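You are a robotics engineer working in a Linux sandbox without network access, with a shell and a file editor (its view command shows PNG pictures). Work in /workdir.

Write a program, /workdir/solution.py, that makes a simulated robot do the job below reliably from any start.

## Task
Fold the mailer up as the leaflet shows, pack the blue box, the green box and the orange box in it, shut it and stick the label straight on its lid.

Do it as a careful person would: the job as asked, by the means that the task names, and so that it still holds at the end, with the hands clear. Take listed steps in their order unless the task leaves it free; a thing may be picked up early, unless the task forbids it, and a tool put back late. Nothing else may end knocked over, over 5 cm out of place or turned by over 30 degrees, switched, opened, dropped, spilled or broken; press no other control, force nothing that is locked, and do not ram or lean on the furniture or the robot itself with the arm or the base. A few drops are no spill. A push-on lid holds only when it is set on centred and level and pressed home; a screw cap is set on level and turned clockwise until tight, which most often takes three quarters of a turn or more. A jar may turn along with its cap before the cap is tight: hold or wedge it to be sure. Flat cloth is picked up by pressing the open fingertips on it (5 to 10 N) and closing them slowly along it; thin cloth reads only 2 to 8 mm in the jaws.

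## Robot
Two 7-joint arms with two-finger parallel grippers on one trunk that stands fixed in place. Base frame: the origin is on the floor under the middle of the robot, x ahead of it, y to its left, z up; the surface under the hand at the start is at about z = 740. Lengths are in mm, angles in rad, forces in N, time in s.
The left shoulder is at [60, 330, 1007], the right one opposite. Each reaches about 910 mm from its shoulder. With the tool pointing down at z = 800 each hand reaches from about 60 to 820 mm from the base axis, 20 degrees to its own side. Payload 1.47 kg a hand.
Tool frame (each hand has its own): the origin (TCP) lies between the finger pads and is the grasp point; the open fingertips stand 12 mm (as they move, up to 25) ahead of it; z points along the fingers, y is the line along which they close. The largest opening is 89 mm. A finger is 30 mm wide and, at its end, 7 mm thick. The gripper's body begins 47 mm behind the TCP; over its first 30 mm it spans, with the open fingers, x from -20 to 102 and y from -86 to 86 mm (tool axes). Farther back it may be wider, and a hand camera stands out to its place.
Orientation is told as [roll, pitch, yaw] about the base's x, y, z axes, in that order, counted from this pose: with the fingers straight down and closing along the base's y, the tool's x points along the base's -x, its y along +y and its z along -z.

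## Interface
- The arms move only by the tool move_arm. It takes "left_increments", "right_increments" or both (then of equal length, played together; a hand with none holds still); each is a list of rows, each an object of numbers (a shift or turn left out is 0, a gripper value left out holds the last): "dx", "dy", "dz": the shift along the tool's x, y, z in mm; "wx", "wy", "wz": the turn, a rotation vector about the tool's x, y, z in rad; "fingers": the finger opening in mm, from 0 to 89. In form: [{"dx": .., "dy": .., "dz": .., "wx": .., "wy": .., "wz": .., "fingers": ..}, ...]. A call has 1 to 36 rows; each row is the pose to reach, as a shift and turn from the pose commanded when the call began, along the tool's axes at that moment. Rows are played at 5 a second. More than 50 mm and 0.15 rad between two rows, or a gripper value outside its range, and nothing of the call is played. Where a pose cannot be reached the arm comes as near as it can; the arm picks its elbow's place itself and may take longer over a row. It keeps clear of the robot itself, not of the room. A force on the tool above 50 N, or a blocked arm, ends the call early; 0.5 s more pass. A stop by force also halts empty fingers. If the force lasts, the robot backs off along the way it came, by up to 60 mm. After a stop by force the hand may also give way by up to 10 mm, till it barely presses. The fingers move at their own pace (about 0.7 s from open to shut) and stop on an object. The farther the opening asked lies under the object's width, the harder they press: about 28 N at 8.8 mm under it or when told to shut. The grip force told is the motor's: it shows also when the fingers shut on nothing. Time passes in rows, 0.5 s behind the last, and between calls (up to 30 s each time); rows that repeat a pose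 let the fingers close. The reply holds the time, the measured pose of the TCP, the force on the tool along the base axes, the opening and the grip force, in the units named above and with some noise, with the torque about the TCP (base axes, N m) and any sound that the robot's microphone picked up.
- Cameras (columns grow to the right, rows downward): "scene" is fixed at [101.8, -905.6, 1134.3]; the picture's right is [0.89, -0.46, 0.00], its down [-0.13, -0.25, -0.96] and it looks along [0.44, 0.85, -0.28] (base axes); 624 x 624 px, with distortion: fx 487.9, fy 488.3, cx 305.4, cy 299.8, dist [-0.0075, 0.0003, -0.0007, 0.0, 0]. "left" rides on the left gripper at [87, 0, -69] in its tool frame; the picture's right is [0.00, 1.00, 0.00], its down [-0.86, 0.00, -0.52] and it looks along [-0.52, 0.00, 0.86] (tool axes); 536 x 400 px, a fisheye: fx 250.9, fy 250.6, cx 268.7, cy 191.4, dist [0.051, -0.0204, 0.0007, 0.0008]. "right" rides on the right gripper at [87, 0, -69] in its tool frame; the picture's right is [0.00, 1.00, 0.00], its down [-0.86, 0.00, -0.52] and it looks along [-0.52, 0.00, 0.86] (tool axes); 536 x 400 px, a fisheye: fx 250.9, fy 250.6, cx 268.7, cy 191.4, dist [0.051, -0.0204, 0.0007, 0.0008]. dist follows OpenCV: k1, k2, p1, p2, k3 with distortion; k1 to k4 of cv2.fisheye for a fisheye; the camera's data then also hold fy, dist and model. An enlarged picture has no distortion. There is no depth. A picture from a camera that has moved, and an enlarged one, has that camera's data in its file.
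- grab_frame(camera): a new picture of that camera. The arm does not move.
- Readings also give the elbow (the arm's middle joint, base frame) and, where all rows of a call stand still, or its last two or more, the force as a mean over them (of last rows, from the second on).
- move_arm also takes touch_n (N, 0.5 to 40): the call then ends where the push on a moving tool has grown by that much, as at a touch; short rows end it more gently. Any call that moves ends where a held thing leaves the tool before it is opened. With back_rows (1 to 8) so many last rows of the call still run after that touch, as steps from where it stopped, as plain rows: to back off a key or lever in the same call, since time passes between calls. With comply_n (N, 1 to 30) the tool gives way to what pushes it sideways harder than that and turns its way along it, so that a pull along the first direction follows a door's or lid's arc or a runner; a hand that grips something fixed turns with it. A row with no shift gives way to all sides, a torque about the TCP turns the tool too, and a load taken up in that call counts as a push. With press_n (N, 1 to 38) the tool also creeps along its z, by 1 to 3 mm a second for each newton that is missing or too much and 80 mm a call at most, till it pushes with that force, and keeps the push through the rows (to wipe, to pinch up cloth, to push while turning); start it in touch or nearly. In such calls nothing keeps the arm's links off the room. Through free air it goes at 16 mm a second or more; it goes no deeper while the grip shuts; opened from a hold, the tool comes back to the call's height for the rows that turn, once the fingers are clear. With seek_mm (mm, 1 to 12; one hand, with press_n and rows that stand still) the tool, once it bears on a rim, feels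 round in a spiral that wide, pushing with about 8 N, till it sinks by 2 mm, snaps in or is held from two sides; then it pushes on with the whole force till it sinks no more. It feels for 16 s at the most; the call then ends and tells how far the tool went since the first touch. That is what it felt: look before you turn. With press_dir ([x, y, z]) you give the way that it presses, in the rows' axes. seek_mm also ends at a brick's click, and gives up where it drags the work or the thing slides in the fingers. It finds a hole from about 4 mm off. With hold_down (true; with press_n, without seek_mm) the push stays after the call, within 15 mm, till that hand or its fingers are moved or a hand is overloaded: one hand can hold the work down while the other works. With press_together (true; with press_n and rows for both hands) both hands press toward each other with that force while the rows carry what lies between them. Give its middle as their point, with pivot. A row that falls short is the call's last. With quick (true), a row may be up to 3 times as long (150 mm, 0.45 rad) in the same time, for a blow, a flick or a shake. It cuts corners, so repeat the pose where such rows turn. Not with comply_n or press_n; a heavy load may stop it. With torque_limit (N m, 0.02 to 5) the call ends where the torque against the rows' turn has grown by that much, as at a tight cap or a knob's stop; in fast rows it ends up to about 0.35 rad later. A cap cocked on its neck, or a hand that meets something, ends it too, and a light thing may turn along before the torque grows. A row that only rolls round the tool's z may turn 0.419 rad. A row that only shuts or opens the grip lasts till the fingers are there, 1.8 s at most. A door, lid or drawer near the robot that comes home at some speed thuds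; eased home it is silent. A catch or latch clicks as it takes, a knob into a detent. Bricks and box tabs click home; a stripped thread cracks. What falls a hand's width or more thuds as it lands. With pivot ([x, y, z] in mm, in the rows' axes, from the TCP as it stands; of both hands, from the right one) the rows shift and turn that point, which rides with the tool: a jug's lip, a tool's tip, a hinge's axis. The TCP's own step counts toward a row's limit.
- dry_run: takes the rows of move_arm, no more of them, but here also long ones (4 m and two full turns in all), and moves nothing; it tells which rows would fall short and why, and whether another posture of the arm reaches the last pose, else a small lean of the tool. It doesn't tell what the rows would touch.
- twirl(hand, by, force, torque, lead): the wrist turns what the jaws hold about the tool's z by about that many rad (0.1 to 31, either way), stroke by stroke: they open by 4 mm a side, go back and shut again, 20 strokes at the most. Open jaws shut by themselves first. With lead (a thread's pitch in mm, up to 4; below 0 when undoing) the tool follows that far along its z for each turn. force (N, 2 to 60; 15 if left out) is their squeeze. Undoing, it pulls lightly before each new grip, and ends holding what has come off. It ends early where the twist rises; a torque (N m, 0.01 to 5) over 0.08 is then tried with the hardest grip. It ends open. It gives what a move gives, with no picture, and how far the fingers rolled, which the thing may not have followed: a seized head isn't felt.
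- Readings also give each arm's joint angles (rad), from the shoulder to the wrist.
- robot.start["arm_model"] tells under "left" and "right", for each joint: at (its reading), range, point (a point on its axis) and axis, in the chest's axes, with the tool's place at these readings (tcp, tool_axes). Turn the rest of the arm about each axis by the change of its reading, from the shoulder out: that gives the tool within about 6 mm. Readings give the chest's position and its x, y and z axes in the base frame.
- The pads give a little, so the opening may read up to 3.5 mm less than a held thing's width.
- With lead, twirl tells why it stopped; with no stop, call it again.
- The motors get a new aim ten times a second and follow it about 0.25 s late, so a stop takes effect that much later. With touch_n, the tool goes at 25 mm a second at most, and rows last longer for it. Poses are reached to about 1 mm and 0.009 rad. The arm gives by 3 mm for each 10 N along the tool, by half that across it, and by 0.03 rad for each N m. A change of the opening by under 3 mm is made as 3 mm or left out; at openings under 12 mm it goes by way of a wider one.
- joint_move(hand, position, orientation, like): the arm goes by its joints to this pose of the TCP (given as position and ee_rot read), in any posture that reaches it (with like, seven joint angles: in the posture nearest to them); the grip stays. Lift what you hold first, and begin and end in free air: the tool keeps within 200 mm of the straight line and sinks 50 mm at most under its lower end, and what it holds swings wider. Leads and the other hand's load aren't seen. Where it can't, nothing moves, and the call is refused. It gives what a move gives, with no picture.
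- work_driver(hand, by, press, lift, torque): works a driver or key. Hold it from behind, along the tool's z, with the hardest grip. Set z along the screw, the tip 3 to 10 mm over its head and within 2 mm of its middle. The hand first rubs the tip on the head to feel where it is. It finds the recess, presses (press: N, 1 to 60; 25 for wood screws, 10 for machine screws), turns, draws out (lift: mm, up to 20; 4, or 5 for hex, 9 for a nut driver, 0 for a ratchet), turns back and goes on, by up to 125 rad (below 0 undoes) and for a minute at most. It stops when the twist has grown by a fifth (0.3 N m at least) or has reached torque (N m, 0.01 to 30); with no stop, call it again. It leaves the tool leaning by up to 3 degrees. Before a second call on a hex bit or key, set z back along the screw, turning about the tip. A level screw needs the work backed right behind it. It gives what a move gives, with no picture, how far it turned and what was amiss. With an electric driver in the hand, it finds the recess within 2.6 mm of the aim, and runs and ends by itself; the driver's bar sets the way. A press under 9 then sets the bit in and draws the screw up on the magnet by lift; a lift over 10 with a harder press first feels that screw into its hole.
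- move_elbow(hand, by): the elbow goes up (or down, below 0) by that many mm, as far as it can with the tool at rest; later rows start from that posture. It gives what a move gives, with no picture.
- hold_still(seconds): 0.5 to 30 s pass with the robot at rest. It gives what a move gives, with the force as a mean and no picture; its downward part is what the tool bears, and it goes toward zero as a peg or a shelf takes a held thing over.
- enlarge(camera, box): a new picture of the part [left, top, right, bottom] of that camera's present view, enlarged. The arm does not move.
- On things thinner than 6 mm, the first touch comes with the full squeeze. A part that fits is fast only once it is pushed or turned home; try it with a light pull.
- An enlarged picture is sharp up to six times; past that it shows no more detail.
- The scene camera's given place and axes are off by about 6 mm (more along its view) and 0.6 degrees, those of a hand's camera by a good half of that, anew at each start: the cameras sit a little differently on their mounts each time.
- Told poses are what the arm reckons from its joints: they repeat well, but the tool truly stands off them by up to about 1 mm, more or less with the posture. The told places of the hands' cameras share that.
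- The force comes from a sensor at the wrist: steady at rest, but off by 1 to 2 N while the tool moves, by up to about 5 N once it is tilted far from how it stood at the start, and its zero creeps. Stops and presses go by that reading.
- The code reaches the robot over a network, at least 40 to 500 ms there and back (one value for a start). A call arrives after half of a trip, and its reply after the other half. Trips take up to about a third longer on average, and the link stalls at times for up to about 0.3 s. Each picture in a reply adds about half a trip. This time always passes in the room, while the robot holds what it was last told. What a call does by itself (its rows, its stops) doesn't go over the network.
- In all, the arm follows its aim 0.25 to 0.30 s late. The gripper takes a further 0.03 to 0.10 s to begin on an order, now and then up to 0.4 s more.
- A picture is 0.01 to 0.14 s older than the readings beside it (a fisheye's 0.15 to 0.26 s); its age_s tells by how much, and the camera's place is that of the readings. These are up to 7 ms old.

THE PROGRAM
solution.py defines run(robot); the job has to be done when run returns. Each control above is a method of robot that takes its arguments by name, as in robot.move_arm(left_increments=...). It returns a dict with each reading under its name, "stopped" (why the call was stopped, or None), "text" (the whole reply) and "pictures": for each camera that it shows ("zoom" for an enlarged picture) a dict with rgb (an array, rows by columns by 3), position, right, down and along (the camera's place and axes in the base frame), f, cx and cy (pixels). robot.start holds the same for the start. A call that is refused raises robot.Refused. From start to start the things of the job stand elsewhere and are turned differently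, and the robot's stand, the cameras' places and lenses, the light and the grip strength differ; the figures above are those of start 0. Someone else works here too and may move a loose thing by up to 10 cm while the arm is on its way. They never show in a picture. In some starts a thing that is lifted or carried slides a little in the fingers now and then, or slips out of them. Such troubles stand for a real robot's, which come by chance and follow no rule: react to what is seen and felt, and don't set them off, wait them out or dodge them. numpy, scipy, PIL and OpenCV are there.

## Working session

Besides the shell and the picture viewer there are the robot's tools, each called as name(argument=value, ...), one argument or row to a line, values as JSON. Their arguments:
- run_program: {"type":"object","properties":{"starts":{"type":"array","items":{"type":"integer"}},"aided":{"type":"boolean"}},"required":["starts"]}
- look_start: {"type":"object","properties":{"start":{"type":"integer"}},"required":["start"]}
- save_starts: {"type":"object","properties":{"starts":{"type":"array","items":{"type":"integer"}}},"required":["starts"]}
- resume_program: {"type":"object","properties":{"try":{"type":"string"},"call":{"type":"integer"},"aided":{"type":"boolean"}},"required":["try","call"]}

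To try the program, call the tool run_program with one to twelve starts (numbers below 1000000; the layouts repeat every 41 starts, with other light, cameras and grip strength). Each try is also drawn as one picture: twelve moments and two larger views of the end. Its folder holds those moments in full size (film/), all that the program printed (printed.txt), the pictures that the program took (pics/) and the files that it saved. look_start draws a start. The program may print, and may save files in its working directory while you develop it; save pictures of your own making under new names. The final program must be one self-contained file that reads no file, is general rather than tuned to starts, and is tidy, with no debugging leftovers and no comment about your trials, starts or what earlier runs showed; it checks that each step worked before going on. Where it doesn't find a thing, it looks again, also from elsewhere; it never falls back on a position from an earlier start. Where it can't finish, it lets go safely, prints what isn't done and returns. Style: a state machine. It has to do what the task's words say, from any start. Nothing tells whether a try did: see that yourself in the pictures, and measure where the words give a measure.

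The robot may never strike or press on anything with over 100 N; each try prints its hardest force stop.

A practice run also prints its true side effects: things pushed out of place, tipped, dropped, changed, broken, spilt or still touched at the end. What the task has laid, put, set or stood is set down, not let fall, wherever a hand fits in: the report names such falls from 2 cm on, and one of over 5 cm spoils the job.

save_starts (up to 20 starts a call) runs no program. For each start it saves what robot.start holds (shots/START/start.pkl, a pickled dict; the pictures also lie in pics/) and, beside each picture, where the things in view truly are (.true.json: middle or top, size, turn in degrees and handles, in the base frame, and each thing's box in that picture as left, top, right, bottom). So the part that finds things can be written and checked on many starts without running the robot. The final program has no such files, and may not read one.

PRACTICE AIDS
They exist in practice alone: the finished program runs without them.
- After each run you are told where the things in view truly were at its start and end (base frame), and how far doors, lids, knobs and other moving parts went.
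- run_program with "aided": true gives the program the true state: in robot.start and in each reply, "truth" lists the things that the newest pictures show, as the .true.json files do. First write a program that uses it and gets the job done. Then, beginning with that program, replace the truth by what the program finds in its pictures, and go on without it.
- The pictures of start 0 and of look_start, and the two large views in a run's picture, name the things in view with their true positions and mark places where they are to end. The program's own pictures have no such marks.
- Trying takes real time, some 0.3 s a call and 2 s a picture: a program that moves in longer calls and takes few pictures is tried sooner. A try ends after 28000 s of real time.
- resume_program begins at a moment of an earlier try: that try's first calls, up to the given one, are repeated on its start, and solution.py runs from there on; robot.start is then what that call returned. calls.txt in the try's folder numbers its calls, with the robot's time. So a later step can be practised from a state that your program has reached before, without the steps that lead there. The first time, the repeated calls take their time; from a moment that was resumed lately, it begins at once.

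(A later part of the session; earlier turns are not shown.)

```bash
cd /workdir; sed -n 1,345p dev/src/d_job.py
```

```text
# ---------------------------------------------------------------- the job

SLOTS = {'blue': 46, 'green': -47, 'orange': -1}
SPRINGY = ('lid', 'tuck', 'left wing', 'right wing')


class Job:
    """What is known about the things on the table, and the steps that work on them."""

    def __init__(self, robot):
        self.robot, self.hands = robot, Hands(robot)
        self.mounts = {hand: np.zeros(6) for hand in OTHER}
        self.mailer = self.label = self.room = self.goal = None
        self.angles, self.boxes, self.clicks_before = {}, {}, {}
        self.carrier = self.label_hold = None

    # ------------------------------------------------------------ looking

    def view(self, hand):
        self.hands.go(hand, *[self.hands.at(hand)] * 2)
        picture = self.robot.grab_frame(camera=hand)['pictures'][hand]
        return View(picture, hand, self.hands.gap(hand), self.mounts[hand])

    def look(self, hand, target, bearing, elevation=60, distance=400):
        """A picture of a place on the table, from a bearing that counts from the robot toward the hand's side."""
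        self.hands.fly(hand, self.hands.frame.into(looking(target, 180 + SIDE[hand] * bearing, elevation, distance)))
        return self.view(hand)

    def measure(self, views, free=(), search=True, anyhow=False):
        """Update the mailer's place and the `free` angles; tells whether the pictures show it well enough."""
        starts = [self.mailer]
        if search:
            score, rough = spot_mailer(views, self.angles, self.mailer, anyhow)
            if score < 0.45:
                return False
            starts = [rough] if rough.near(self.mailer, 8, 4) else [rough, self.mailer]
        loose = sorted({*free, *(name for name in SPRINGY if name in self.angles)})
        frame, angles, support = max((fit_mailer(views, start, self.angles, loose) for start in starts), key=lambda fit: fit[2])
        if support < 35:
            return False
        self.mailer = self.hands.frame = frame
        self.angles.update({name: angles[name] for name in free})
        return True

    def middle(self):
        return np.minimum(self.mailer.points((0, 20, 30)), (540, 400, 30))

    def locate(self, hand, free=(), alone=True):
        """Find the mailer where it now is; the hands' poses count in its frame from here on."""
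        if alone:
            self.retire(OTHER[hand])
        views = []
        for bearing in (70, 30, 110):
            views.append(self.look(hand, self.middle(), bearing))
            if self.measure(views, free):
                return
        if not self.measure(views, free, anyhow=True):
            raise Trouble('the mailer does not show')

    def verify(self, hand, changes, *setbacks):
        """Take on new hinge angles if the mailer's silhouette shows them; else the old ones or those of a setback."""
        new = {**self.angles, **changes}
        rivals = [self.angles] + [{**new, **setback} for setback in setbacks]

        def signs(eye):
            return [telltale(self.mailer.local(eye), new, rival) for rival in rivals]

        def worth(look):
            return min(abs(sign).sum() for sign in signs(outlook(self.middle(), 180 + SIDE[hand] * look[0], look[1], 400)))

        self.retire(OTHER[hand])
        self.angles, evidence = new, np.zeros(len(rivals))
        for look in sorted(itertools.product((30, 70, 110), (60, 42)), key=worth, reverse=True)[:3]:
            view = self.look(hand, self.middle(), *look)
            self.measure([view], search=False)
            scores, sizes = np.transpose([(agreement(view, self.mailer, sign), abs(sign).sum()) for sign in signs(view.place)])
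            if scores.min() > 0.3:
                return
            evidence += scores * sizes
        self.angles = rivals[evidence.argmin()]
        raise Trouble('the fold has not taken')

    def confirm(self, hand):
        """A last look from where the hand is, in case the mailer was moved."""
        before = self.mailer
        if self.measure([self.view(hand)]) and not before.near(self.mailer, 8, 4):
            raise Trouble('the mailer has moved')

    def find_box(self, name, views, area=Map(200, 850, -500, 650, 2)):
        error, *found = min((spot_box(view, name, area) for view in views), key=lambda spot: spot[0])
        if error < 2.6:
            self.boxes[name] = found
        return error < 2.6

    def seek_box(self, name):
        """Look for a box round its last place, then all over the table."""
        last = [self.boxes[name][0].origin] if name in self.boxes else []
        for target in (*last, *[vec(x, y, 0) for y in (300, 60, -200) for x in (560, 380)]):
            hand = 'left' if target[1] > -60 else 'right'
            self.retire(OTHER[hand])
            if self.find_box(name, [self.look(hand, np.minimum(target, (640, 460, 0)), 0, 75, 380)]):
                return
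        raise Trouble(f'the {name} box does not show')

    def find_label(self, views, area=Map(200, 850, -600, 300, 2)):
        for view in views:
            label = spot_label(view, area)
            if label:
                self.label = label
                return True
        return False

    def seek_label(self):
        """Look for the label round its last place, then all over the table."""
        last = [self.label.origin] if self.label else []
        for target in (*last, *[vec(x, y, 0) for y in (-400, -200, 0) for x in (530, 360)]):
            for bearing, elevation in ((0, 80), (-60, 65)):
                if self.find_label([self.look('right', target + LABEL_Z * Z, bearing, elevation, 320)]):
                    return
        raise Trouble('the label does not show')

    # ------------------------------------------------------------ small moves

    def retire(self, hand):
        if np.linalg.norm(self.hands.aim[hand].p - REST[hand].p) > 10:
            self.hands.fly(hand, self.hands.frame.into(REST[hand]))

    def easiest(self, options):
        """Of options (hand, path, ...), the one that its arm follows best, or None if all are out of reach."""
        cost, best = min(((self.hands.effort(*option[:2])[0], i) for i, option in enumerate(options)))
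        return options[best] if cost < 8 else None

    def pinch(self, hand, least, most, what):
        if not least < self.hands.grip(hand, 0) < most:
            raise Trouble(f'the fingers have missed the {what}')

    def take(self, hand, pose, opening, thickness, what, *later):
        """Come in along the fingers and grip card."""
        self.hands.fly(hand, pose.jaws(opening).back(80), pose, *later)
        self.hands.go(hand, pose.jaws(opening))
        self.pinch(hand, thickness - 2, thickness + 3, what)

    def release(self, hand, opening, distance=70):
        self.hands.grip(hand, opening)
        self.hands.go(hand, self.hands.at(hand).back(distance))

    def let_go(self, for_good=False):
        """Set down what is carried, open the fingers and lift both hands clear. The label is kept for another try."""
        hands = self.hands
        if for_good and self.label_hold:
            self.carrier, self.label_hold = 'right', None
        for hand in OTHER:
            with suppress(Trouble):
                if hand == self.carrier:
                    hands.go(hand, hands.at(hand).up(8 - hands.at(hand).p[2]), step=5, touch_n=4)
            with suppress(Trouble):
                if hands.at(hand).p[2] < 250 and not (self.label_hold and hand == 'right'):
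                    self.release(hand, min(hands.gap(hand) + 20, 89), 40)
            with suppress(Trouble):
                hands.go(hand, *[hands.over(hand, hands.at(hand), z) for z in (130, TRAVEL_Z)])
        self.carrier = None

    # ------------------------------------------------------------ making room

    def survey(self):
        """Find all things, correct the cameras' mounts on the blank's outline and map the free table."""
        for mount in self.mounts.values():
            mount[:] = 0
        views = [self.view(hand) for hand in OTHER]
        for side, hand in HAND.items():
            self.retire(OTHER[hand])
            views.append(self.look(hand, vec(380, -200 * side, 0), 0, 88, 440))
            centre = np.minimum(spot_mailer(views, {})[1].points(PIVOT), (500, 300, 0))
            views += [self.look(hand, centre, bearing, 70, 430) for bearing in (-60, 90)]
        score, rough = spot_mailer(views, {})
        self.mailer = fit_mailer(views, rough, {}, calibrate=True)[0]
        singles = [fit_mailer([view], self.mailer, {}) for view in views[2:]]
        if score < 0.6 or sum(support > 60 and self.mailer.near(frame, 3, 3) for frame, _, support in singles) < 5:
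            raise Trouble('the pictures do not agree on the blank')
        for name in BOXES:
            if not self.find_box(name, views):
                self.seek_box(name)
        if not self.find_label(views[1:5]):
            self.retire('left')
            self.seek_label()
        loose = [self.mailer.points(shape) for shape in BLANK] + [box_footprint(*box) for box in self.boxes.values()]
        self.room = distances(obstacles(views, loose, self.label))
        self.goal = work_place(self.room)

    def clear(self):
        """Put aside the boxes that lie where the blank has to go."""
        used = swept(route(self.mailer, self.goal, self.room))
        blocking = [name for name, box in self.boxes.items() if clearance(used, box_outline(*box)).min() < 9]
        if not blocking:
            return None
        name = max(blocking, key=lambda name: self.boxes[name][0].x)
        others = [box for other, box in self.boxes.items() if other != name]
        place = parking_place(used, self.room, others, len(blocking) - 1)
        self.hands.frame = TABLE
        self.carry(name, place, 30)
        self.boxes[name][0] = place
        return 'again'

    def approach(self, name, way):
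        """Bring the better hand just over a box, looking at it twice on the way down. Gives the hand and its grip."""
        hands = self.hands

        def grips():
            frame, extents = self.boxes[name]
            return [hands.frame.into(frame._replace(yaw=frame.yaw + flip).out(box_grip(extents))) for flip in (0, 180)]

        def corrected(grip):
            x, y, _ = self.boxes[name][0]
            if not self.find_box(name, [self.view(hand)], Map(x - 170, x + 170, y - 170, y + 170, 1.5)):
                self.seek_box(name)
                return None
            return next((other for other in grips() if between(other, grip, 25, 0.4) == 1), None)

        for _ in range(5):
            best = self.easiest([(hand, way(grip)) for hand in OTHER for grip in grips()])
            if not best:
                raise Trouble(f'the {name} box is out of reach')
            hand, path = best
            self.retire(OTHER[hand])
            hands.fly(hand, hands.over(hand, path[0], 135).jaws(89), *path)
            grip = corrected(path[0])
            if grip:
                hands.go(hand, grip.up(40).jaws(89))
                grip = corrected(grip)
            if grip:
                return hand, grip
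        raise Trouble(f'the {name} box does not stay in view')

    def carry(self, name, place, height, tilt=0, detour=0):
        """Set a box down at a frame, tilted about its length, coming in from its side at that height."""
        def way(grip):
            extents = self.boxes[name][1]
            down = place.out(box_grip(extents).about(vec(0, 0, 0), turn(X, tilt)).up(extents[1] / 2 * abs(sin(tilt))))
            return [grip, grip.up(30), down.shift(np.sign(grip.p[0]) * detour, 0, height), down.up(height), down]

        def check():
            if hands.reply[hand + '_finger_force'] < 4:
                self.carrier = None
                raise Trouble(f'the {name} box has slipped from the fingers')

        hands, (hand, grip) = self.hands, self.approach(name, way)
        width = self.boxes[name][1][1]
        hands.go(hand, *[grip.up(25).jaws(width + 16)] * 2)
        if hands.go(hand, grip.jaws(width + 16), step=5, touch_n=6) or not width - 3.7 < hands.grip(hand, grip.gap) < width + 3:
            raise Trouble(f'the fingers have missed the {name} box')
        self.carrier = hand
        _, lifted, *over, down = way(grip)
        for poses in ([lifted], over + over[-1:]):
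            hands.go(hand, *poses, step=25, angle=0.1)
            check()
        if hands.go(hand, *[down.up(min(height, 45))] * 2, step=5, touch_n=4):
            hands.go(hand, *over[::-1], lifted, step=25, angle=0.1)
            raise Trouble(f'the {name} box has met the rim')
        check()
        hands.go(hand, down.up(-4), step=3, touch_n=2.5)
        self.carrier = None
        hands.grip(hand, width + 7)
        hands.go(hand, hands.at(hand).back(40), hands.at(hand).back(40).above(130))

    # ------------------------------------------------------------ folding

    def plan_fold(self, name, sides):
        """The easiest way to fold a flat flap: who works and who holds where. None if it is out of reach."""
        fold, ways = FOLDS[name], []
        flap = fold.flap
        for holder, side, (bearing, camera) in itertools.product(OTHER, sides, fold.holds):
            hold = tips(vec(*fold.held_at, 3), leaning(bearing, 25, camera)).on(side)
            cost, posture = self.hands.effort(holder, [hold])
            for lean in fold.leans if cost < 8 else ():
                path = [pose.on(side) for pose in (
                    flap.hooked(0, 3.5, -6), flap.hooked(58, min(lean, 14), 6), flap.entry(lean).up(45), flap.entry(lean),
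                    flap.pushed(fold.bend, lean))]
                total = cost + self.hands.effort(OTHER[holder], path, posture)[0] - lean / 30
                ways.append((total, len(ways), holder, hold, side, lean, path))
        return min(ways)[2:] if ways and min(ways)[0] < 8 else None

    def fold(self, name, panel, way):
        """Hold the blank down, lift a flap's edge with one pad, then bend the flap over with shut fingers."""
        holder, hold, side, lean, path = way
        hands, worker, fold = self.hands, OTHER[holder], FOLDS[name]
        flap = fold.flap

        def go(*poses, **options):
            hands.go(worker, *[pose.on(side) for pose in poses], **options)

        self.retire(worker)
        hands.fly(holder, hold.up(25))
        hands.fly(worker, hands.over(worker, path[0], 190), *path)
        self.confirm(worker)
        level = np.clip(hands.feel(worker, path[0]), -2.5, 2.5) - 0.5
        hands.press(holder, hold, 4 * flap.out * (side, 1, 1) - 27 * Z)

        def hooked(angle, bite):
            return flap.hooked(angle, np.interp(angle, (0, 58), (3.5, min(lean, 14))), bite).up(level)

        go(*[hooked(0, bite) for bite in (-6, -2, 2, 1 + fold.bite / 2, fold.bite, fold.bite)],
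           *[hooked(angle, np.interp(angle, (24, 60), (fold.bite, min(fold.bite - 1, 6))))
             for angle in (*range(3, 25, 3), *range(30, 58, 6), 58)], step=8)
        go(hooked(48, 3), hooked(38, -10), hooked(38, -12).up(22), *[flap.entry(lean).up(45)] * 3, flap.entry(lean))
        go(*[flap.pushed(angle, lean) for angle in np.arange(flap.lowest, fold.bend, 8)],
           *[flap.pushed(fold.bend, lean)] * (2 + 5 * fold.dwell), step=12)
        go(*[flap.pushed(angle, lean) for angle in np.linspace(fold.bend, fold.rest - 8, 6)],
           flap.pushed(fold.rest - 8, lean).shift(*8 * flap.out).up(60))
        hands.go(worker, hands.over(worker, path[0], 190))
        hands.go(holder, hold.up(15), hold.up(100))
        self.verify(worker, {panel: fold.rest})

    def fold_ends(self):
        """Fold up the front wall and the tuck flap, and use the first as a handle to bring the blank to its work place."""
        self.locate('left')
        in_place = self.mailer.near(self.goal, 10, 5)
        if self.angles and not in_place:
            if not self.clear():
                self.haul(min(self.angles))
            return 'again'
        for name in ('front', 'tuck'):
            way = name not in self.angles and self.plan_fold(name, (1, -1))
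            if way:
                self.fold(name, name, way)
                return None if len(self.angles) == 2 and in_place else 'again'
        if len(self.angles) < 2:
            raise Trouble('the blank is out of reach')
        return None

    def grab_flap(self, hand, name, side, *later):
        """Catch a half-raised flap between the fingers and hold it upright."""
        flap = FOLDS[name].flap
        slant = 0.7 * (flap.length - 25) * cos(self.angles[name]) * flap.out
        ways = [flap.handle.shift(*slant * k).up(-4 * k).jaws(gap).on(side) for k, gap in ((1, 66), (1, 50), (0.5, 30), (0, 12))]
        self.hands.fly(hand, ways[0].up(150), ways[0], *later)
        self.confirm(hand)
        self.hands.go(hand, *ways)
        self.pinch(hand, 1, 6, name + ' flap')

    def haul(self, name):
        """Slide the blank along its route by an upright flap, as far as one grip will do."""
        path, handle = route(self.mailer, self.goal, self.room), FOLDS[name].flap.handle.up(1.5)
        for count in (len(path), len(path) * 2 // 3 + 1, len(path) // 3 + 1):
```

```bash
cd /workdir; sed -n 346,671p dev/src/d_job.py; cat dev/dbg.py; cat dev/mk.sh
```

```text
            best = self.easiest([(hand, [self.mailer.into(frame.out(handle.on(side))) for frame in path[:count]], side)
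                                 for hand in OTHER for side in (1, -1)])
            if best:
                break
        else:
            raise Trouble('no hand can slide the blank')
        hand, poses, side = best
        self.retire(OTHER[hand])
        self.grab_flap(hand, name, side, *poses)
        self.hands.go(hand, *poses, step=14, angle=0.06)
        self.mailer = path[count - 1]
        self.release(hand, 60)

    def fold_back_ear(self, side):
        self.locate(HAND[side])
        way = self.plan_fold('back ear', (side,))
        if not way:
            raise Trouble('the ear is out of reach')
        self.fold('back ear', HAND[side] + ' back ear', way)

    def hold_front(self, side, angle):
        self.take(HAND[side], front_grip(83).on(side), 40, 3, 'front wall')
        self.hands.go(HAND[side], front_grip(angle).up(-2.5).on(side))

    def fold_front_ear(self, side):
        """One hand holds the front wall, a finger of the other sweeps its ear round."""
        hands, worker = self.hands, HAND[side]
        self.locate(worker)
        self.retire(worker)
        self.hold_front(-side, 86)
        start, *sweep = [pose.on(side) for pose in (round_front_ear(0, 20), *map(round_front_ear, range(0, 166, 15)))]
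        hands.fly(worker, start.up(110), start, *sweep)
        hands.go(worker, start, *sweep, *sweep[-1:] * 10, step=7)
        hands.go(worker, *[round_front_ear(angle, 3).on(side) for angle in range(150, 60, -15)],
                 round_front_ear(70, 5).up(90).on(side))
        hands.go(OTHER[worker], front_grip(83).on(-side))
        self.release(OTHER[worker], 30)
        self.verify(worker, {worker + ' front ear': 90})

    def raise_back(self):
        """Raise the back wall by the tuck flap, then take it over by its left ear. The left hand keeps it upright."""
        hands = self.hands
        self.locate('left')
        self.retire('left')
        self.hold_front(1, 91)
        if self.angles.get('back', 0) < 20:
            arc = [tuck_grip(angle).on(-1) for angle in np.linspace(0, 90, 23)]
            self.grab_flap('left', 'tuck', -1, *arc)
            bent = [arc[-1].about(TUCK_HINGE, turn(X, -angle)) for angle in range(0, 36, 5)]
            hands.go('left', *arc, *bent, *bent[-1:] * 20, *bent[::-1], *arc[:11:-1])
            self.angles.update(back=40, tuck=10)
            hands.grip('left', 30)
            hands.go('left', hands.at('left').shift(0, -10, 45))
        self.locate('left', ('back', 'lid', 'tuck'), alone=False)
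        arc = [back_ear_grip(angle).on(-1) for angle in np.linspace(self.angles['back'], 91, 12)]
        self.take('left', arc[0], 36, 3, 'back ear', arc[-1])
        hands.go('left', *arc, arc[-1].up(-1))
        self.angles.update(front=89, back=90, lid=0)
        hands.go('right', front_grip(86))
        self.release('right', 24, 45)
        self.roll_side(1)

    def roll_side(self, side):
        """Roll a side strip over the ears and press its tab home, while the other hand holds the far side."""
        hands, worker, holder = self.hands, HAND[side], HAND[-side]
        held = hands.at(holder)
        self.clicks_before.setdefault(worker, hands.clicks)

        def go(*poses, **options):
            hands.go(worker, *[pose.on(side) for pose in poses], **options)

        def tilt(*angles):
            return [held.about(vec(-93.2 * side, 0, 0), turn(Y, -side * angle)) for angle in angles]

        hands.fly(worker, *[pose.on(side) for pose in (
            under_strip(255, 28), behind_strip(50), behind_strip(80), on_inner_wall(85), over_side(84, 14))])
        hands.go(holder, *tilt(3, 6, 9, 11, 11))
        go(under_strip(229, 26), step=8)
        hands.go(holder, *tilt(8, 5, 2, 0), held.up(-2))
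        go(*map(behind_strip, range(20, 81, 4)), *map(on_inner_wall, (*range(0, 86, 10), 85)))
        x, _, z = on_inner_wall(85).back(-reach(0)).p
        go(*[over_side(x, z, x + gap) for gap in (10, 20, 30, 40, 50, 60, 60)], *[over_side(x, z, x + 60) for z in (78, 72, 66)],
           *[over_side(*point) for point in ((42, 58), (45, 50), (50, 42), (55, 36), (60, 32), (65, 30), (70, 28))],
           *[over_side(*point, 96) for point in ((75, 28), (80, 29), (84, 30), (85, 31), (85, 31))], side_grip(16, 31.5, 26))
        self.angles.update({worker + ' outer': 90, worker + ' top': 90, worker + ' inner': 90})
        self.seat_tab(worker)

    def seat_tab(self, hand):
        """Press on the double wall with the palm. Squeezing it under that load leads the tab to its slot."""
        hands = self.hands

        def clicked():
            return hands.clicks > self.clicks_before[hand]

        for _ in range(6):
            self.pinch(hand, 7, 24, 'side wall')
            if hands.gap(hand) > 13:
                hands.grip(hand, 26)
                hands.go(hand, hands.at(hand).up(2))
                continue
            hands.grip(hand, 14)
            hands.go(hand, hands.at(hand).up(22 - hands.at(hand).back(-reach(14)).p[2]), step=2)
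            for _ in range(8):
                if hands.force(hand)[2] > (15 if clicked() else 22):
                    break
                hands.go(hand, hands.at(hand).up(-1.5))
            if clicked():
                break
        else:
            raise Trouble(f'the {hand} tab has not clicked home')
        hands.go(hand, hands.place(hand).up(18).jaws(14))
        self.release(OTHER[hand], 30)
        self.release(hand, 26)

    def fold_left_side(self):
        self.locate('left')
        self.retire('left')
        self.take('right', side_grip(16, 44, 26), 28, 9, 'side wall')
        self.hands.go('right', side_grip(16, 42, 26))
        self.roll_side(-1)

    # ------------------------------------------------------------ packing and shutting

    def slide_tray(self):
        """Bring the tray to where the hands can lean toward the robot."""
        self.locate('left')
        places = [Frame(460, y, -90) for y in range(30, 81, 10)]
        goal = max(places, key=lambda place: min(clearance(self.room, place.points((93, 0, 0)))[0], 110) - place.y / 200)
        grip = side_grip(-8, 50, 21).on(-1)
        end = self.mailer.into(goal.out(grip.up(1)))
        self.take('left', grip, 30, 9, 'side wall', end)
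        self.hands.go('left', grip.up(1), end, step=12, angle=0.05)
        self.mailer = goal
        self.release('left', 26)

    def pack(self):
        """Look into the tray and put in the next box that is missing."""
        self.locate('left')
        inside = boxes_inside(self.look('left', self.mailer.points(20 * Z), 10, 80, 380), self.mailer)
        name = next((name for name in SLOTS if name not in inside), None)
        if not name:
            return None
        self.carry(name, Frame(SLOTS[name], 2, 90), 95, -18 * round(SLOTS[name] / 46), 270)
        return 'again'

    def hold_side(self, side):
        self.locate(HAND[-side])
        self.retire(HAND[-side])
        grip = side_grip(-10, 53, 35).on(side)
        self.take(HAND[side], grip, 30, 9, 'side wall')
        self.hands.go(HAND[side], grip.up(-5))

    def fold_tuck(self):
        """Bend the tuck flap in only so far that it still springs against the front wall and holds the lid shut."""
        self.hold_side(-1)
        start, sweep = behind_tuck(0).shift(0, 14, 0), [behind_tuck(angle) for angle in range(6, 119, 8)]
        self.hands.fly('right', start.up(40), *sweep)
        self.hands.go('right', start, *sweep, *sweep[-1:] * 3, *sweep[:3:-1], behind_tuck(40).up(60))
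        self.hands.go('left', self.hands.at('left').up(5))
        self.release('left', 26)
        self.verify('right', {'tuck': 52})

    def fold_wing(self, side):
        hands, worker = self.hands, HAND[side]
        self.hold_side(-side)
        start, sweep = behind_wing(0, 12), [behind_wing(angle).on(side) for angle in range(0, 171, 10)]
        hands.fly(worker, start.shift(90, 0, 60).on(side), *sweep[::4])
        hands.go(worker, start.shift(40, 0, 0).on(side), start.on(side), *sweep, *[behind_wing(170, -6).on(side)] * 12)
        away = behind_wing(80, 10).back(60)
        hands.go(worker, *sweep[:7:-1], away.on(side), away.shift(60, 0, 80).on(side))
        hands.go(OTHER[worker], hands.at(OTHER[worker]).up(5))
        self.release(OTHER[worker], 26)
        self.verify(worker, {worker + ' wing': 93})

    def shut(self):
        """Lead lid and tuck flap down between two pads while the other hand bears on the rim, then press the lid home."""
        hands = self.hands
        self.locate('left')
        self.retire('left')
        hands.fly('right', on_rim(0).back(70), on_rim(0))
        hands.go('right', on_rim(-20), on_rim(-4))
        hands.go('right', on_rim(8), step=3)
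        down = [behind_lid(vec(0, 55, z), 8, gap) for z, gap in (*[(z, 36) for z in range(225, 169, -5)], (165, 38), (160, 39))]
        lead = [astride_lid(angle) for angle in (*range(0, 51, 5), 53, 56, 59, 62)]
        follow = [on_lid(angle) for angle in range(64, 93, 2)]
        hands.fly('left', *[pose.on(-1) for pose in (down[0], lead[0], lead[-1], follow[-1])])
        for stage in (down, lead, follow, [follow[-1].up(-3)] * 25, [follow[-1].up(z) for z in (*range(0, 20, 3), 80)]):
            hands.go('left', *[pose.on(-1) for pose in (*stage, stage[-1])])
        hands.go('right', on_rim(-30), on_rim(-30).back(60))
        self.verify('left', {'lid': 91, 'tuck': 88}, {'lid': 53, 'tuck': 46}, {'lid': 76, 'tuck': 95})

    # ------------------------------------------------------------ the label

    def plan_label(self):
        """The right hand's path, how far it is swung round, its grip, and the pitch at which it clears the lid."""
        hands, ways = self.hands, []
        for camera, swing in itertools.product((0, 180), (0, 25, -25, 45, -45, 60, 70)):
            grip, pitch = label_grip(camera, swing), np.interp(abs(swing), (25, 45, 70), (25, 30, 45))
            pick, lay = [self.mailer.into(self.label.out(pose)) for pose in label_pick(grip)], label_lay(grip, pitch)
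            wrist = np.array([pick[1].back(distance).p for distance in range(0, 260, 20)])
            if (abs(wrist[:, :2]) - (95, 55)).max(1).min() > 65:
                onward = [hands.over('right', pick[-1]), hands.over('right', lay[0]), *lay]
                for path, extra in ((pick + onward, 0), (pick, 2 + hands.effort('right', lay)[0])):
                    cost = hands.effort('right', path)[0] + extra + max(swing, -2 * swing) / 30
                    ways.append((cost, len(ways), path, swing, grip, pitch))
        if not ways or min(ways)[0] > 18:
            raise Trouble('the label is out of reach')
        return min(ways)[2:]

    def held_label(self, grip):
        """The grip as the other hand's camera sees it: the label may have slid between the pads."""
        held = self.hands.read('right')
        R = held.R @ grip.R.T
        origin = held.p - R @ grip.p
        for bearing, elevation in ((110, 75), (80, 65), (140, 65)):
            view = self.look('left', origin + R @ (LABEL_Z * Z), bearing, elevation, 260)
            seen = spot_label(view.moved(origin, R), Map(-90, 90, -90, 90, 2), yaw=0)
            if seen and seen.near(TABLE, 25, 40):
                return seen.into(grip)
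        raise Trouble('the label does not show between the fingers')

    def take_label(self):
        """Take the label by its free end and peel it off its feeder."""
        hands = self.hands
        self.retire('left')
        self.seek_label()
        path, *hold = self.plan_label()
        hands.fly('right', path[0].jaws(20), *path)
        hands.go('right', *[pose.jaws(20) for pose in path[1:3]], step=10)
        hands.go('right', path[2].jaws(14), path[3].jaws(8), path[3])
        self.pinch('right', 0.15, 3, 'label')
        self.label_hold = hold
        hands.go('right', *path[4:7], step=5)

    def stick_label(self):
        """Lay the label's far end on the lid, press that down, let go and wipe the rest on."""
        def dab(x, y, z, lean=0):
            return LABEL_SPOT.out(tips(vec(x, y, LID_Z + z), aim(0, lean, 10)).on(-1 if swing < 0 else 1))

        hands = self.hands
        if not self.label_hold or hands.gap('right') < 0.15:
            self.label_hold = None
            return 'take the label'
        swing, grip, pitch = self.label_hold
        self.locate('left', alone=False)
        self.retire('left')
        hands.fly('right', *label_lay(grip, pitch))
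        _, near, down, off, away = label_lay(self.held_label(grip), pitch)
        hands.go('right', near, near, step=8)
        hands.fly('left', dab(0, 28, 40, -15), dab(0, -34, 0))
        self.label_hold = None
        hands.go('right', down, step=2)
        hands.go('left', dab(0, 28, 10, -15), dab(0, 28, 0, -15), step=3)
        hands.grip('right', 10)
        hands.go('right', off.jaws(10), step=3)
        hands.go('right', away.jaws(10))
        hands.go('left', dab(0, 28, -3), dab(0, -33, -4), dab(0, -33, 8), *[
            dab(x, y, z) for x in (-15, 15) for y, z in ((33, 8), (33, -3), (-33, -4), (-33, 8))], step=5)
        self.retire('left')
        return None

    def inspect(self):
        """A last look at the label on the lid."""
        area = Map(self.mailer.x - 130, self.mailer.x + 130, self.mailer.y - 130, self.mailer.y + 130, 2)
        self.locate('left')
        for bearing in (30, 70, 0):
            seen = spot_label(self.look('left', self.mailer.points(LABEL_SPOT.points(LID_Z * Z)), bearing, 80, 300),
                              area, LID_Z, self.mailer.yaw)
            if seen:
                break
        self.retire('left')
        wanted = Frame(*self.mailer.points(LABEL_SPOT.origin)[:2], self.mailer.yaw)
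        if not seen or not seen.near(wanted, 10, 5):
            print('Not done: the label does not lie straight in its place.')


# ---------------------------------------------------------------- the state machine

STATES = {
    'survey the table': (Job.survey,),
    'make room': (Job.clear,),
    'fold the front wall and the tuck flap': (Job.fold_ends,),
    'fold the right back ear': (Job.fold_back_ear, 1),
    'fold the left back ear': (Job.fold_back_ear, -1),
    'fold the right front ear': (Job.fold_front_ear, 1),
    'fold the left front ear': (Job.fold_front_ear, -1),
    'raise the back wall and lock the right side': (Job.raise_back,),
    'lock the left side': (Job.fold_left_side,),
    'slide the tray out': (Job.slide_tray,),
    'pack the boxes': (Job.pack,),
    'fold in the tuck flap': (Job.fold_tuck,),
    'fold in the right wing': (Job.fold_wing, 1),
    'fold in the left wing': (Job.fold_wing, -1),
    'shut the lid': (Job.shut,),
    'take the label': (Job.take_label,),
    'stick the label on': (Job.stick_label,),
    'inspect the label': (Job.inspect,),
}


def work(job, state):
    """Run the states from this one on. A step returns None when it is done, 'again', or the state to go back to."""
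    order = list(STATES)
    visits, failures = dict.fromkeys(order, 0), dict.fromkeys(order, 0)
    while state:
        step, *arguments = STATES[state]
        visits[state] += 1
        try:
            outcome = step(job, *arguments)
        except Trouble as trouble:
            print(f'Trying to {state}: {trouble}.')
            job.let_go()
            failures[state] += 1
            outcome = 'again'
        if outcome is None:
            state = dict(zip(order, order[1:])).get(state)
        elif failures[state] > 3 or visits[state] > 12:
            job.let_go(for_good=True)
            print('Not done: ' + ', '.join(order[order.index(state):]) + '.')
            return
        elif outcome != 'again':
            state = outcome


def run(robot):
    work(Job(robot), next(iter(STATES)))


# ---- debugging wrapper (not part of the final program)
import builtins, time as _time, traceback, pickle
_log = open('log.txt', 'w'); _tr = open('trace.txt', 'w')
def log(*a): builtins.print(*a, file=_log, flush=True); builtins.print('##', *a, file=_tr, flush=True)
def print(*a): log('PRINT', *a); builtins.print(*a)
def r1(v): return np.round(np.array(v, float), 1).tolist()
def r0(v): return np.round(np.array(v, float)).astype(int).tolist()
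class Spy:
    def __init__(s, robot, n=0): s.r = robot; s.n = n; s.truth = {}; s.seen = []; s.t = 0; s.job = None; s.peak = 0; s.scene = (robot.start.get('pictures') or {}).get('scene'); s.note(robot.start)
    def note(s, r):
        s.t = r.get('time_s', s.t)
        if r.get('truth'):
            s.seen = [t['name'] for t in r['truth']]; s.truth.update({t['name']: t for t in r['truth']})
    def __getattr__(s, k):
        f = getattr(s.r, k)
        if k in ('start', 'Refused'): return f
        def call(*a, **o):
            s.n += 1
            try: r = f(*a, **o)
            except s.r.Refused as e: s.n -= 1; log('  REFUSED #%d' % s.n, k, str(e)[:150]); raise
            s.note(r)
            if k in ('move_arm', 'joint_move', 'hold_still'):
                notes = [l for l in r['text'].split('\n') if l and not l.startswith(('left_', 'right_', 'chest', 'time_s', 'stops so far')) and 'allow a turn' not in l]
                F = s.job.hands.frame if s.job else TABLE; w = [fr.name + ':%d' % fr.lineno for fr in traceback.extract_stack() if fr.name in dir(Job)][-1:]
                builtins.print('#%d t%.0f' % (s.n, s.t), k[0], *w, *['%s%s p%s F%s g%.1f/%.0f' % (h[0], '*' if h + '_increments' in o or o.get('hand') == h else '', r1(F.local(np.array(r[h + '_position']) - TABLE_Z * Z)), r0(F.R.T @ r[h + '_contact_force']), r[h + '_finger_gap'], r[h + '_finger_force']) for h in ('left', 'right')], *notes, *([r1(r[o['hand'] + '_joint angles'])] if k == 'joint_move' else []), file=_tr, flush=True)
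                s.peak = max(s.peak, *[np.linalg.norm(r[h + '_contact_force']) for h in OTHER])
                if notes and 'as was asked' not in str(r['stopped']) and 'left the tool' not in str(r['stopped']): log('  NOTE #%d' % s.n, k, *w, str(notes)[:200])
            return r
        return call
    def angles(s):
        sh = lambda n: ''.join(w[0] for w in n.split()[1:]) if n != 'mailer lid' else 'lid'
        return ' '.join('%s=%.0f' % (sh(n), s.truth[n]['now']) for n in sorted(s.seen) if 'now' in s.truth[n] and abs(s.truth[n]['now']) > 2.5)
    def frame(s, n='mailer'):
        m = s.truth.get(n); return Frame(*m['centre'][:2], m['yaw']) if n in s.seen else None
    def zoom(s, p, half=170):
        if s.scene is None: s.scene = s.grab_frame(camera='scene')['pictures']['scene']
        c = s.scene; d = p + TABLE_Z * Z - c['position']; z = d @ c['along']; u = vec(d @ c['right'], d @ c['down']) * c['f'] / z + (c['cx'], c['cy'])
        h = min(300, half * c['f'] / z); u = np.clip(u, h, 623 - h)
        s.enlarge(camera='scene', box=[int(u[0] - h), int(u[1] - h), int(u[0] + h), int(u[1] + h)])
_spot, _fit, _last = spot_mailer, fit_mailer, {}
def spot_mailer(*a, **o): r = _spot(*a, **o); _last['score'] = r[0]; return r
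def fit_mailer(*a, **o): r = _fit(*a, **o); _last['n'] = r[2]; return r
_measure = Job.measure
def measure(job, views, free=(), **o):
    ok = _measure(job, views, free, **o); s = job.robot; t = s.frame()
    builtins.print('## look #%d' % s.n, ok, '%.2f' % _last['score'], _last['n'], 'err', t and r1([*t.local(job.mailer.origin)[:2], wrap(job.mailer.yaw - t.yaw)]), {k: round(job.angles.get(k, 0)) for k in free} or '', s.angles(), file=_tr, flush=True)
    if not ok or free or (t and not t.near(job.mailer, 3.5, 1.8)): log('  look #%d' % s.n, ok, '%.2f' % _last['score'], _last['n'], t and r1([*t.local(job.mailer.origin)[:2], wrap(job.mailer.yaw - t.yaw)]), {k: round(job.angles.get(k, 0)) for k in free} or '', s.angles() if free else '')
    open('state%03d.txt' % s.n, 'w').write(repr((None, dump(job))))
    return ok
Job.measure = measure
STOP = None; ZOOM = True
class Halt(Exception): pass
def _wrap(name, f):
    def g(job, *a):
        s = job.robot; s.peak = 0
        if name == STOP: raise Halt()
        pickle.dump((name, {k: v for k, v in job.__dict__.items() if k not in ('robot', 'hands')}, job.hands.aim, job.hands.frame), open('state%03d.pkl' % s.n, 'wb'), fix_imports=False) if 0 else open('state%03d.txt' % s.n, 'w').write(repr((name, dump(job))))
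        n0 = s.n
        try: return f(job, *a)
        finally:
            if ZOOM and job.mailer and f not in (Job.survey, Job.clear): s.zoom(job.mailer.points((0, 40, 50)), 220)
            log('%s #%d-%d t%.0f F%.0f' % (name[-22:], n0, s.n, s.t, s.peak), s.angles(), r0(s.frame() or job.mailer or 0))
    return g
def dump(job):
    import zlib, base64
    L = lambda f: f and [float(v) for v in f]
    return dict(mounts={h: m.tolist() for h, m in job.mounts.items()}, mailer=L(job.mailer), label=L(job.label), goal=L(job.goal), angles={k: float(v) for k, v in job.angles.items()},
                boxes={k: (L(f), e.tolist()) for k, (f, e) in job.boxes.items()}, hold=job.label_hold and [job.label_hold[0], [job.label_hold[1].p.tolist(), job.label_hold[1].R.tolist()], float(job.label_hold[2])],
                room=None if job.room is None else base64.b64encode(zlib.compress(np.packbits(job.room == 0).tobytes())).decode(), gaps={h: float(job.hands.aim[h].gap) for h in OTHER})
def restore(job, d):
    import zlib, base64
    for h in OTHER: job.mounts[h][:] = d['mounts'][h]; job.hands.aim[h] = job.hands.aim[h].jaws(d['gaps'][h])
    for k in ('mailer', 'label', 'goal'): setattr(job, k, d[k] and Frame(*d[k]))
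    h = d.get('hold'); job.label_hold = h and [h[0], Pose(*map(np.array, h[1]), 0), h[2]]; job.angles = d['angles']; job.boxes = {k: [Frame(*f), np.array(e)] for k, (f, e) in d['boxes'].items()}
    sh = ROOM.grid.shape[:2]
    if d['room']: job.room = distances(np.unpackbits(np.frombuffer(zlib.decompress(base64.b64decode(d['room'])), np.uint8))[:sh[0] * sh[1]].reshape(sh))
RESUME = None; EXPERIMENT = None
def show(job, tag, p=None, half=110):
    s = job.robot; s.zoom(job.mailer.points((0, 0, 50) if p is None else p), half); log(tag, '#%d' % s.n, 'clicks', job.hands.clicks, s.angles(), r1(s.frame() or 0), *[(h[0], r1(job.hands.place(h).back(-reach(job.hands.gap(h))).p), r0(job.hands.force(h)), job.hands.gap(h)) for h in OTHER if job.hands.place(h).p[2] < 280])
def run(robot):
    for k, (f, *a) in list(STATES.items()): STATES[k] = (_wrap(k, f), *a)
    spy = Spy(robot, RESUME[0] if RESUME else 0); job = spy.job = Job(spy); state = next(iter(STATES))
    if RESUME: state = RESUME[1]; restore(job, RESUME[2])
    try:
        if EXPERIMENT: job.hands.frame = job.mailer or TABLE; state = EXPERIMENT(job)
        work(job, state)
    except Halt: pass
    except Exception: log(traceback.format_exc()[-900:])
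    log('END t%.0f #%d' % (spy.t, spy.n), {n.split()[0]: r0([*spy.frame().local(vec(*spy.truth[n]['centre']) - TABLE_Z * Z), wrap(spy.truth[n]['yaw'] - spy.frame().yaw)]) for n in spy.seen if n.endswith(' box') or n == 'label'} if spy.frame() else '')
import json
_view = Job.view; _looks = open('looks.jsonl', 'w')
def view(job, hand):
    v = _view(job, hand); s = job.robot; L = lambda f: f and [float(x) for x in f]
    builtins.print(json.dumps(dict(n=s.n, by=[fr.name for fr in traceback.extract_stack() if fr.name in dir(Job)], hand=hand, gap=job.hands.gap(hand), mount=L(list(v.mount)), place=L(list(v.place)), guess=L(job.mailer), angles={k: float(a) for k, a in job.angles.items()},
        truth={k: [*t['centre'], t.get('now', t.get('yaw'))] for k, t in s.truth.items() if k in s.seen and 'centre' in t})), file=_looks, flush=True)
    return v
Job.view = view
WATCH = None
_go = Hands.go
def _watched(s, hand, *poses, **o):
    fr = traceback.extract_stack()[-2]
    if not WATCH or not (fr.name in WATCH[0] or fr.lineno in WATCH[0]) or len(poses) < WATCH[1]: return _go(s, hand, *poses, **o)
    for i in range(0, len(poses), WATCH[1]):
        r = _go(s, hand, *poses[i:i + WATCH[1]], **o); show(s.robot.job, '%s:%d+%d' % (fr.name, fr.lineno, i), *WATCH[2:])
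    return r
Hands.go = _watched

_agree = agreement
def agreement(view, frame, sign):
    r = _agree(view, frame, sign); builtins.print('## agree %.2f of %d' % (r, abs(sign).sum()), file=_tr, flush=True)
    if r < 0.45: log('  agree %.2f of %d' % (r, abs(sign).sum()))
    return r
_held = Job.held_label
def held_label(job, grip, hand='right'):
    g = _held(job, grip); s = job.robot; t = s.truth.get('label'); held = job.hands.read(hand); R = held.R @ grip.R.T; o = held.p - R @ grip.p
    R2 = grip.R @ g.R.T
    log('  held', hand, 'seen', r1(grip.p - R2 @ g.p)[:2], r1(np.degrees(np.arctan2(R2[1, 0], R2[0, 0]))), 'true', t and r1((vec(*t['centre']) - TABLE_Z * Z - o) @ R), t and r1(wrap(t['yaw'] - np.degrees(np.arctan2(R[1, 0], R[0, 0])))), 'grip', r1(grip.R[:, 2]), r0(grip.R[:, 0]))
    return g
Job.held_label = held_label
_find = Job.find_box
def find_box(job, name, views, *a):
    ok = _find(job, name, views, *a); s = job.robot; t = s.frame(name + ' box'); f = job.boxes.get(name, [None])[0]
    e = ok and t and r1([*t.local(f.origin)[:2], (f.yaw - t.yaw + 90) % 180 - 90])
    builtins.print('## box #%d' % s.n, name, ok, e, 'cam z%.0f' % views[0].place[2], t and r0(t), file=_tr, flush=True)
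    if not ok or (e and max(map(abs, e)) > 3.5): log('  box #%d' % s.n, name, ok, e, 'cam z%.0f' % views[0].place[2])
    return ok
Job.find_box = find_box
#!/bin/bash
# mk.sh [STOP state|-] [run call]   builds solution.py with the debug wrapper; state = last stateNNN.txt at or before call
cd /workdir; cat dev/src/*.py dev/dbg.py > solution.py
[ -n "$1" ] && [ "$1" != - ] && echo "STOP = [k for k in STATES if '$1' in k][0]" >> solution.py
if [ -n "$2" ]; then f=$(ls runs/$2/state*.txt | awk -v n=$3 '{k=$0; sub(/.*state/,"",k); if (k+0<=n) f=$0} END{print f}'); echo "RESUME = ($3, *$(cat $f))" >> solution.py; fi
[ -f dev/extra.py ] && cat dev/extra.py >> solution.py
python -m pyflakes solution.py 2>/dev/null | grep -v redefinition | head; python -c "exec(open('/workdir/solution.py').read().replace(\"open('log.txt', 'w')\",'0').replace(\"open('trace.txt', 'w')\",'0').replace(\"open('looks.jsonl', 'w')\",'0'))"
```

```bash
cd /workdir; rm dev/extra.py; cat dev/slips.py; python dev/slips.py 066 068 | cut -c1-220
```

```text
import re,glob,sys
for d in sorted(sum([glob.glob('/workdir/runs/%s_start*'%r) for r in sys.argv[1:]],[]),key=lambda d:(d.split('/')[-1][:3],int(d.split('start')[1]))):
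    L=[l for l in open(d+'/trace.txt')]; out=[]; cur=None
    for l in L:
        m=re.match(r'#(\d+) t(\d+) \w (\w+):(\d+) l(\*?) p\[(.*?)\] F\[.*?\] g([\d.]+)/(\d+) r(\*?) p\[(.*?)\] F\[.*?\] g([\d.]+)/(\d+)',l)
        if not m: continue
        if m[3]=='carry':
            p,g,f=(m[6],m[7],m[8]) if m[5] else (m[10],m[11],m[12]); z=float(p.split(',')[2]); f=int(f); g=float(g); t=int(m[2])
            if cur is None and f>=5: cur=dict(z0=z,g=g,t0=t,f=f); last=z
            elif cur and f>=5: last=z; cur['t1']=t
            elif cur:
                out.append('%s%d:%s'%('bgo'[0 if cur['g']>40.6 else 1 if cur['g']>38.6 else 2],t-cur['t0'],'SLIP' if 'left the tool' in l or z>58 else '%+.0f'%(last-cur['z0']))); cur=None
    print(d.split('/')[-1],' '.join(out))
066_start0 o11:-0 g12:+0 b12:+0 b17:+8 g17:+7 o16:+16
066_start1 g9:+0 b13:+0 o13:+0
066_start2 o13:+0 b14:+0 g13:+0 b13:+7 g11:+8 o10:+16
066_start3 b13:+0 o12:+0 g12:-1 b10:+12 g11:+8 o11:+7
066_start5 g15:-0 b15:+0 b14:+7 g19:+7 o12:+16
066_start6 b12:+0 g11:-0 o11:+3 b10:+8 g12:+7 o11:+14
066_start7 b11:+0 g11:+0 o11:+0 b12:+8 g11:+8 o10:+14
066_start8 o13:+0 g14:-0 b13:-0 b12:+8 g11:+7 o10:+15
066_start9 o10:+0 g10:-0 b13:+0
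066_start10 o10:-0 b13:+0 b12:+12 g15:+13 o10:+7
066_start21 b13:+0 g12:+0 o3:SLIP o11:+0 b17:+7 g16:+8 o11:+15
066_start24 g12:-0 o11:+0 b14:+0 b12:+8 g11:+7 o12:+6
068_start4 o9:+0 g7:SLIP g8:+0 b12:+0 b19:+8 g19:+8 o18:+16
068_start11 g14:+0 b12:+4 o13:+0 b20:+8 g21:+8 o19:+14
068_start12 o11:+0 g14:+0 b14:-0 b15:+7 g15:+8 o14:+15
068_start13 o12:-0 g13:+0 b14:+4 b9:SLIP
068_start14 o12:-0 g14:+1 b14:+0 b16:+8 g15:+7 o14:+15
068_start15 g12:-0 o52:+30 o16:-0 b4:SLIP
068_start16 o14:-0 b13:+0 g15:+0 b15:+8 g16:+7 o14:+14
068_start17 o10:+0 b15:+0 g14:+0 b1:SLIP b14:+8 g16:+7 o14:+6
068_start18 o4:SLIP o8:+0 b13:+0 b6:SLIP b6:SLIP o37:SLIP
068_start19 b9:+0 g12:+0 o12:-0 b7:SLIP
068_start20 b10:-0 g14:+0 b21:+8 g21:+7 o15:+5
068_start22 o10:+0 g14:+0 b13:+0 b19:+12 g19:+9 o19:+6
```

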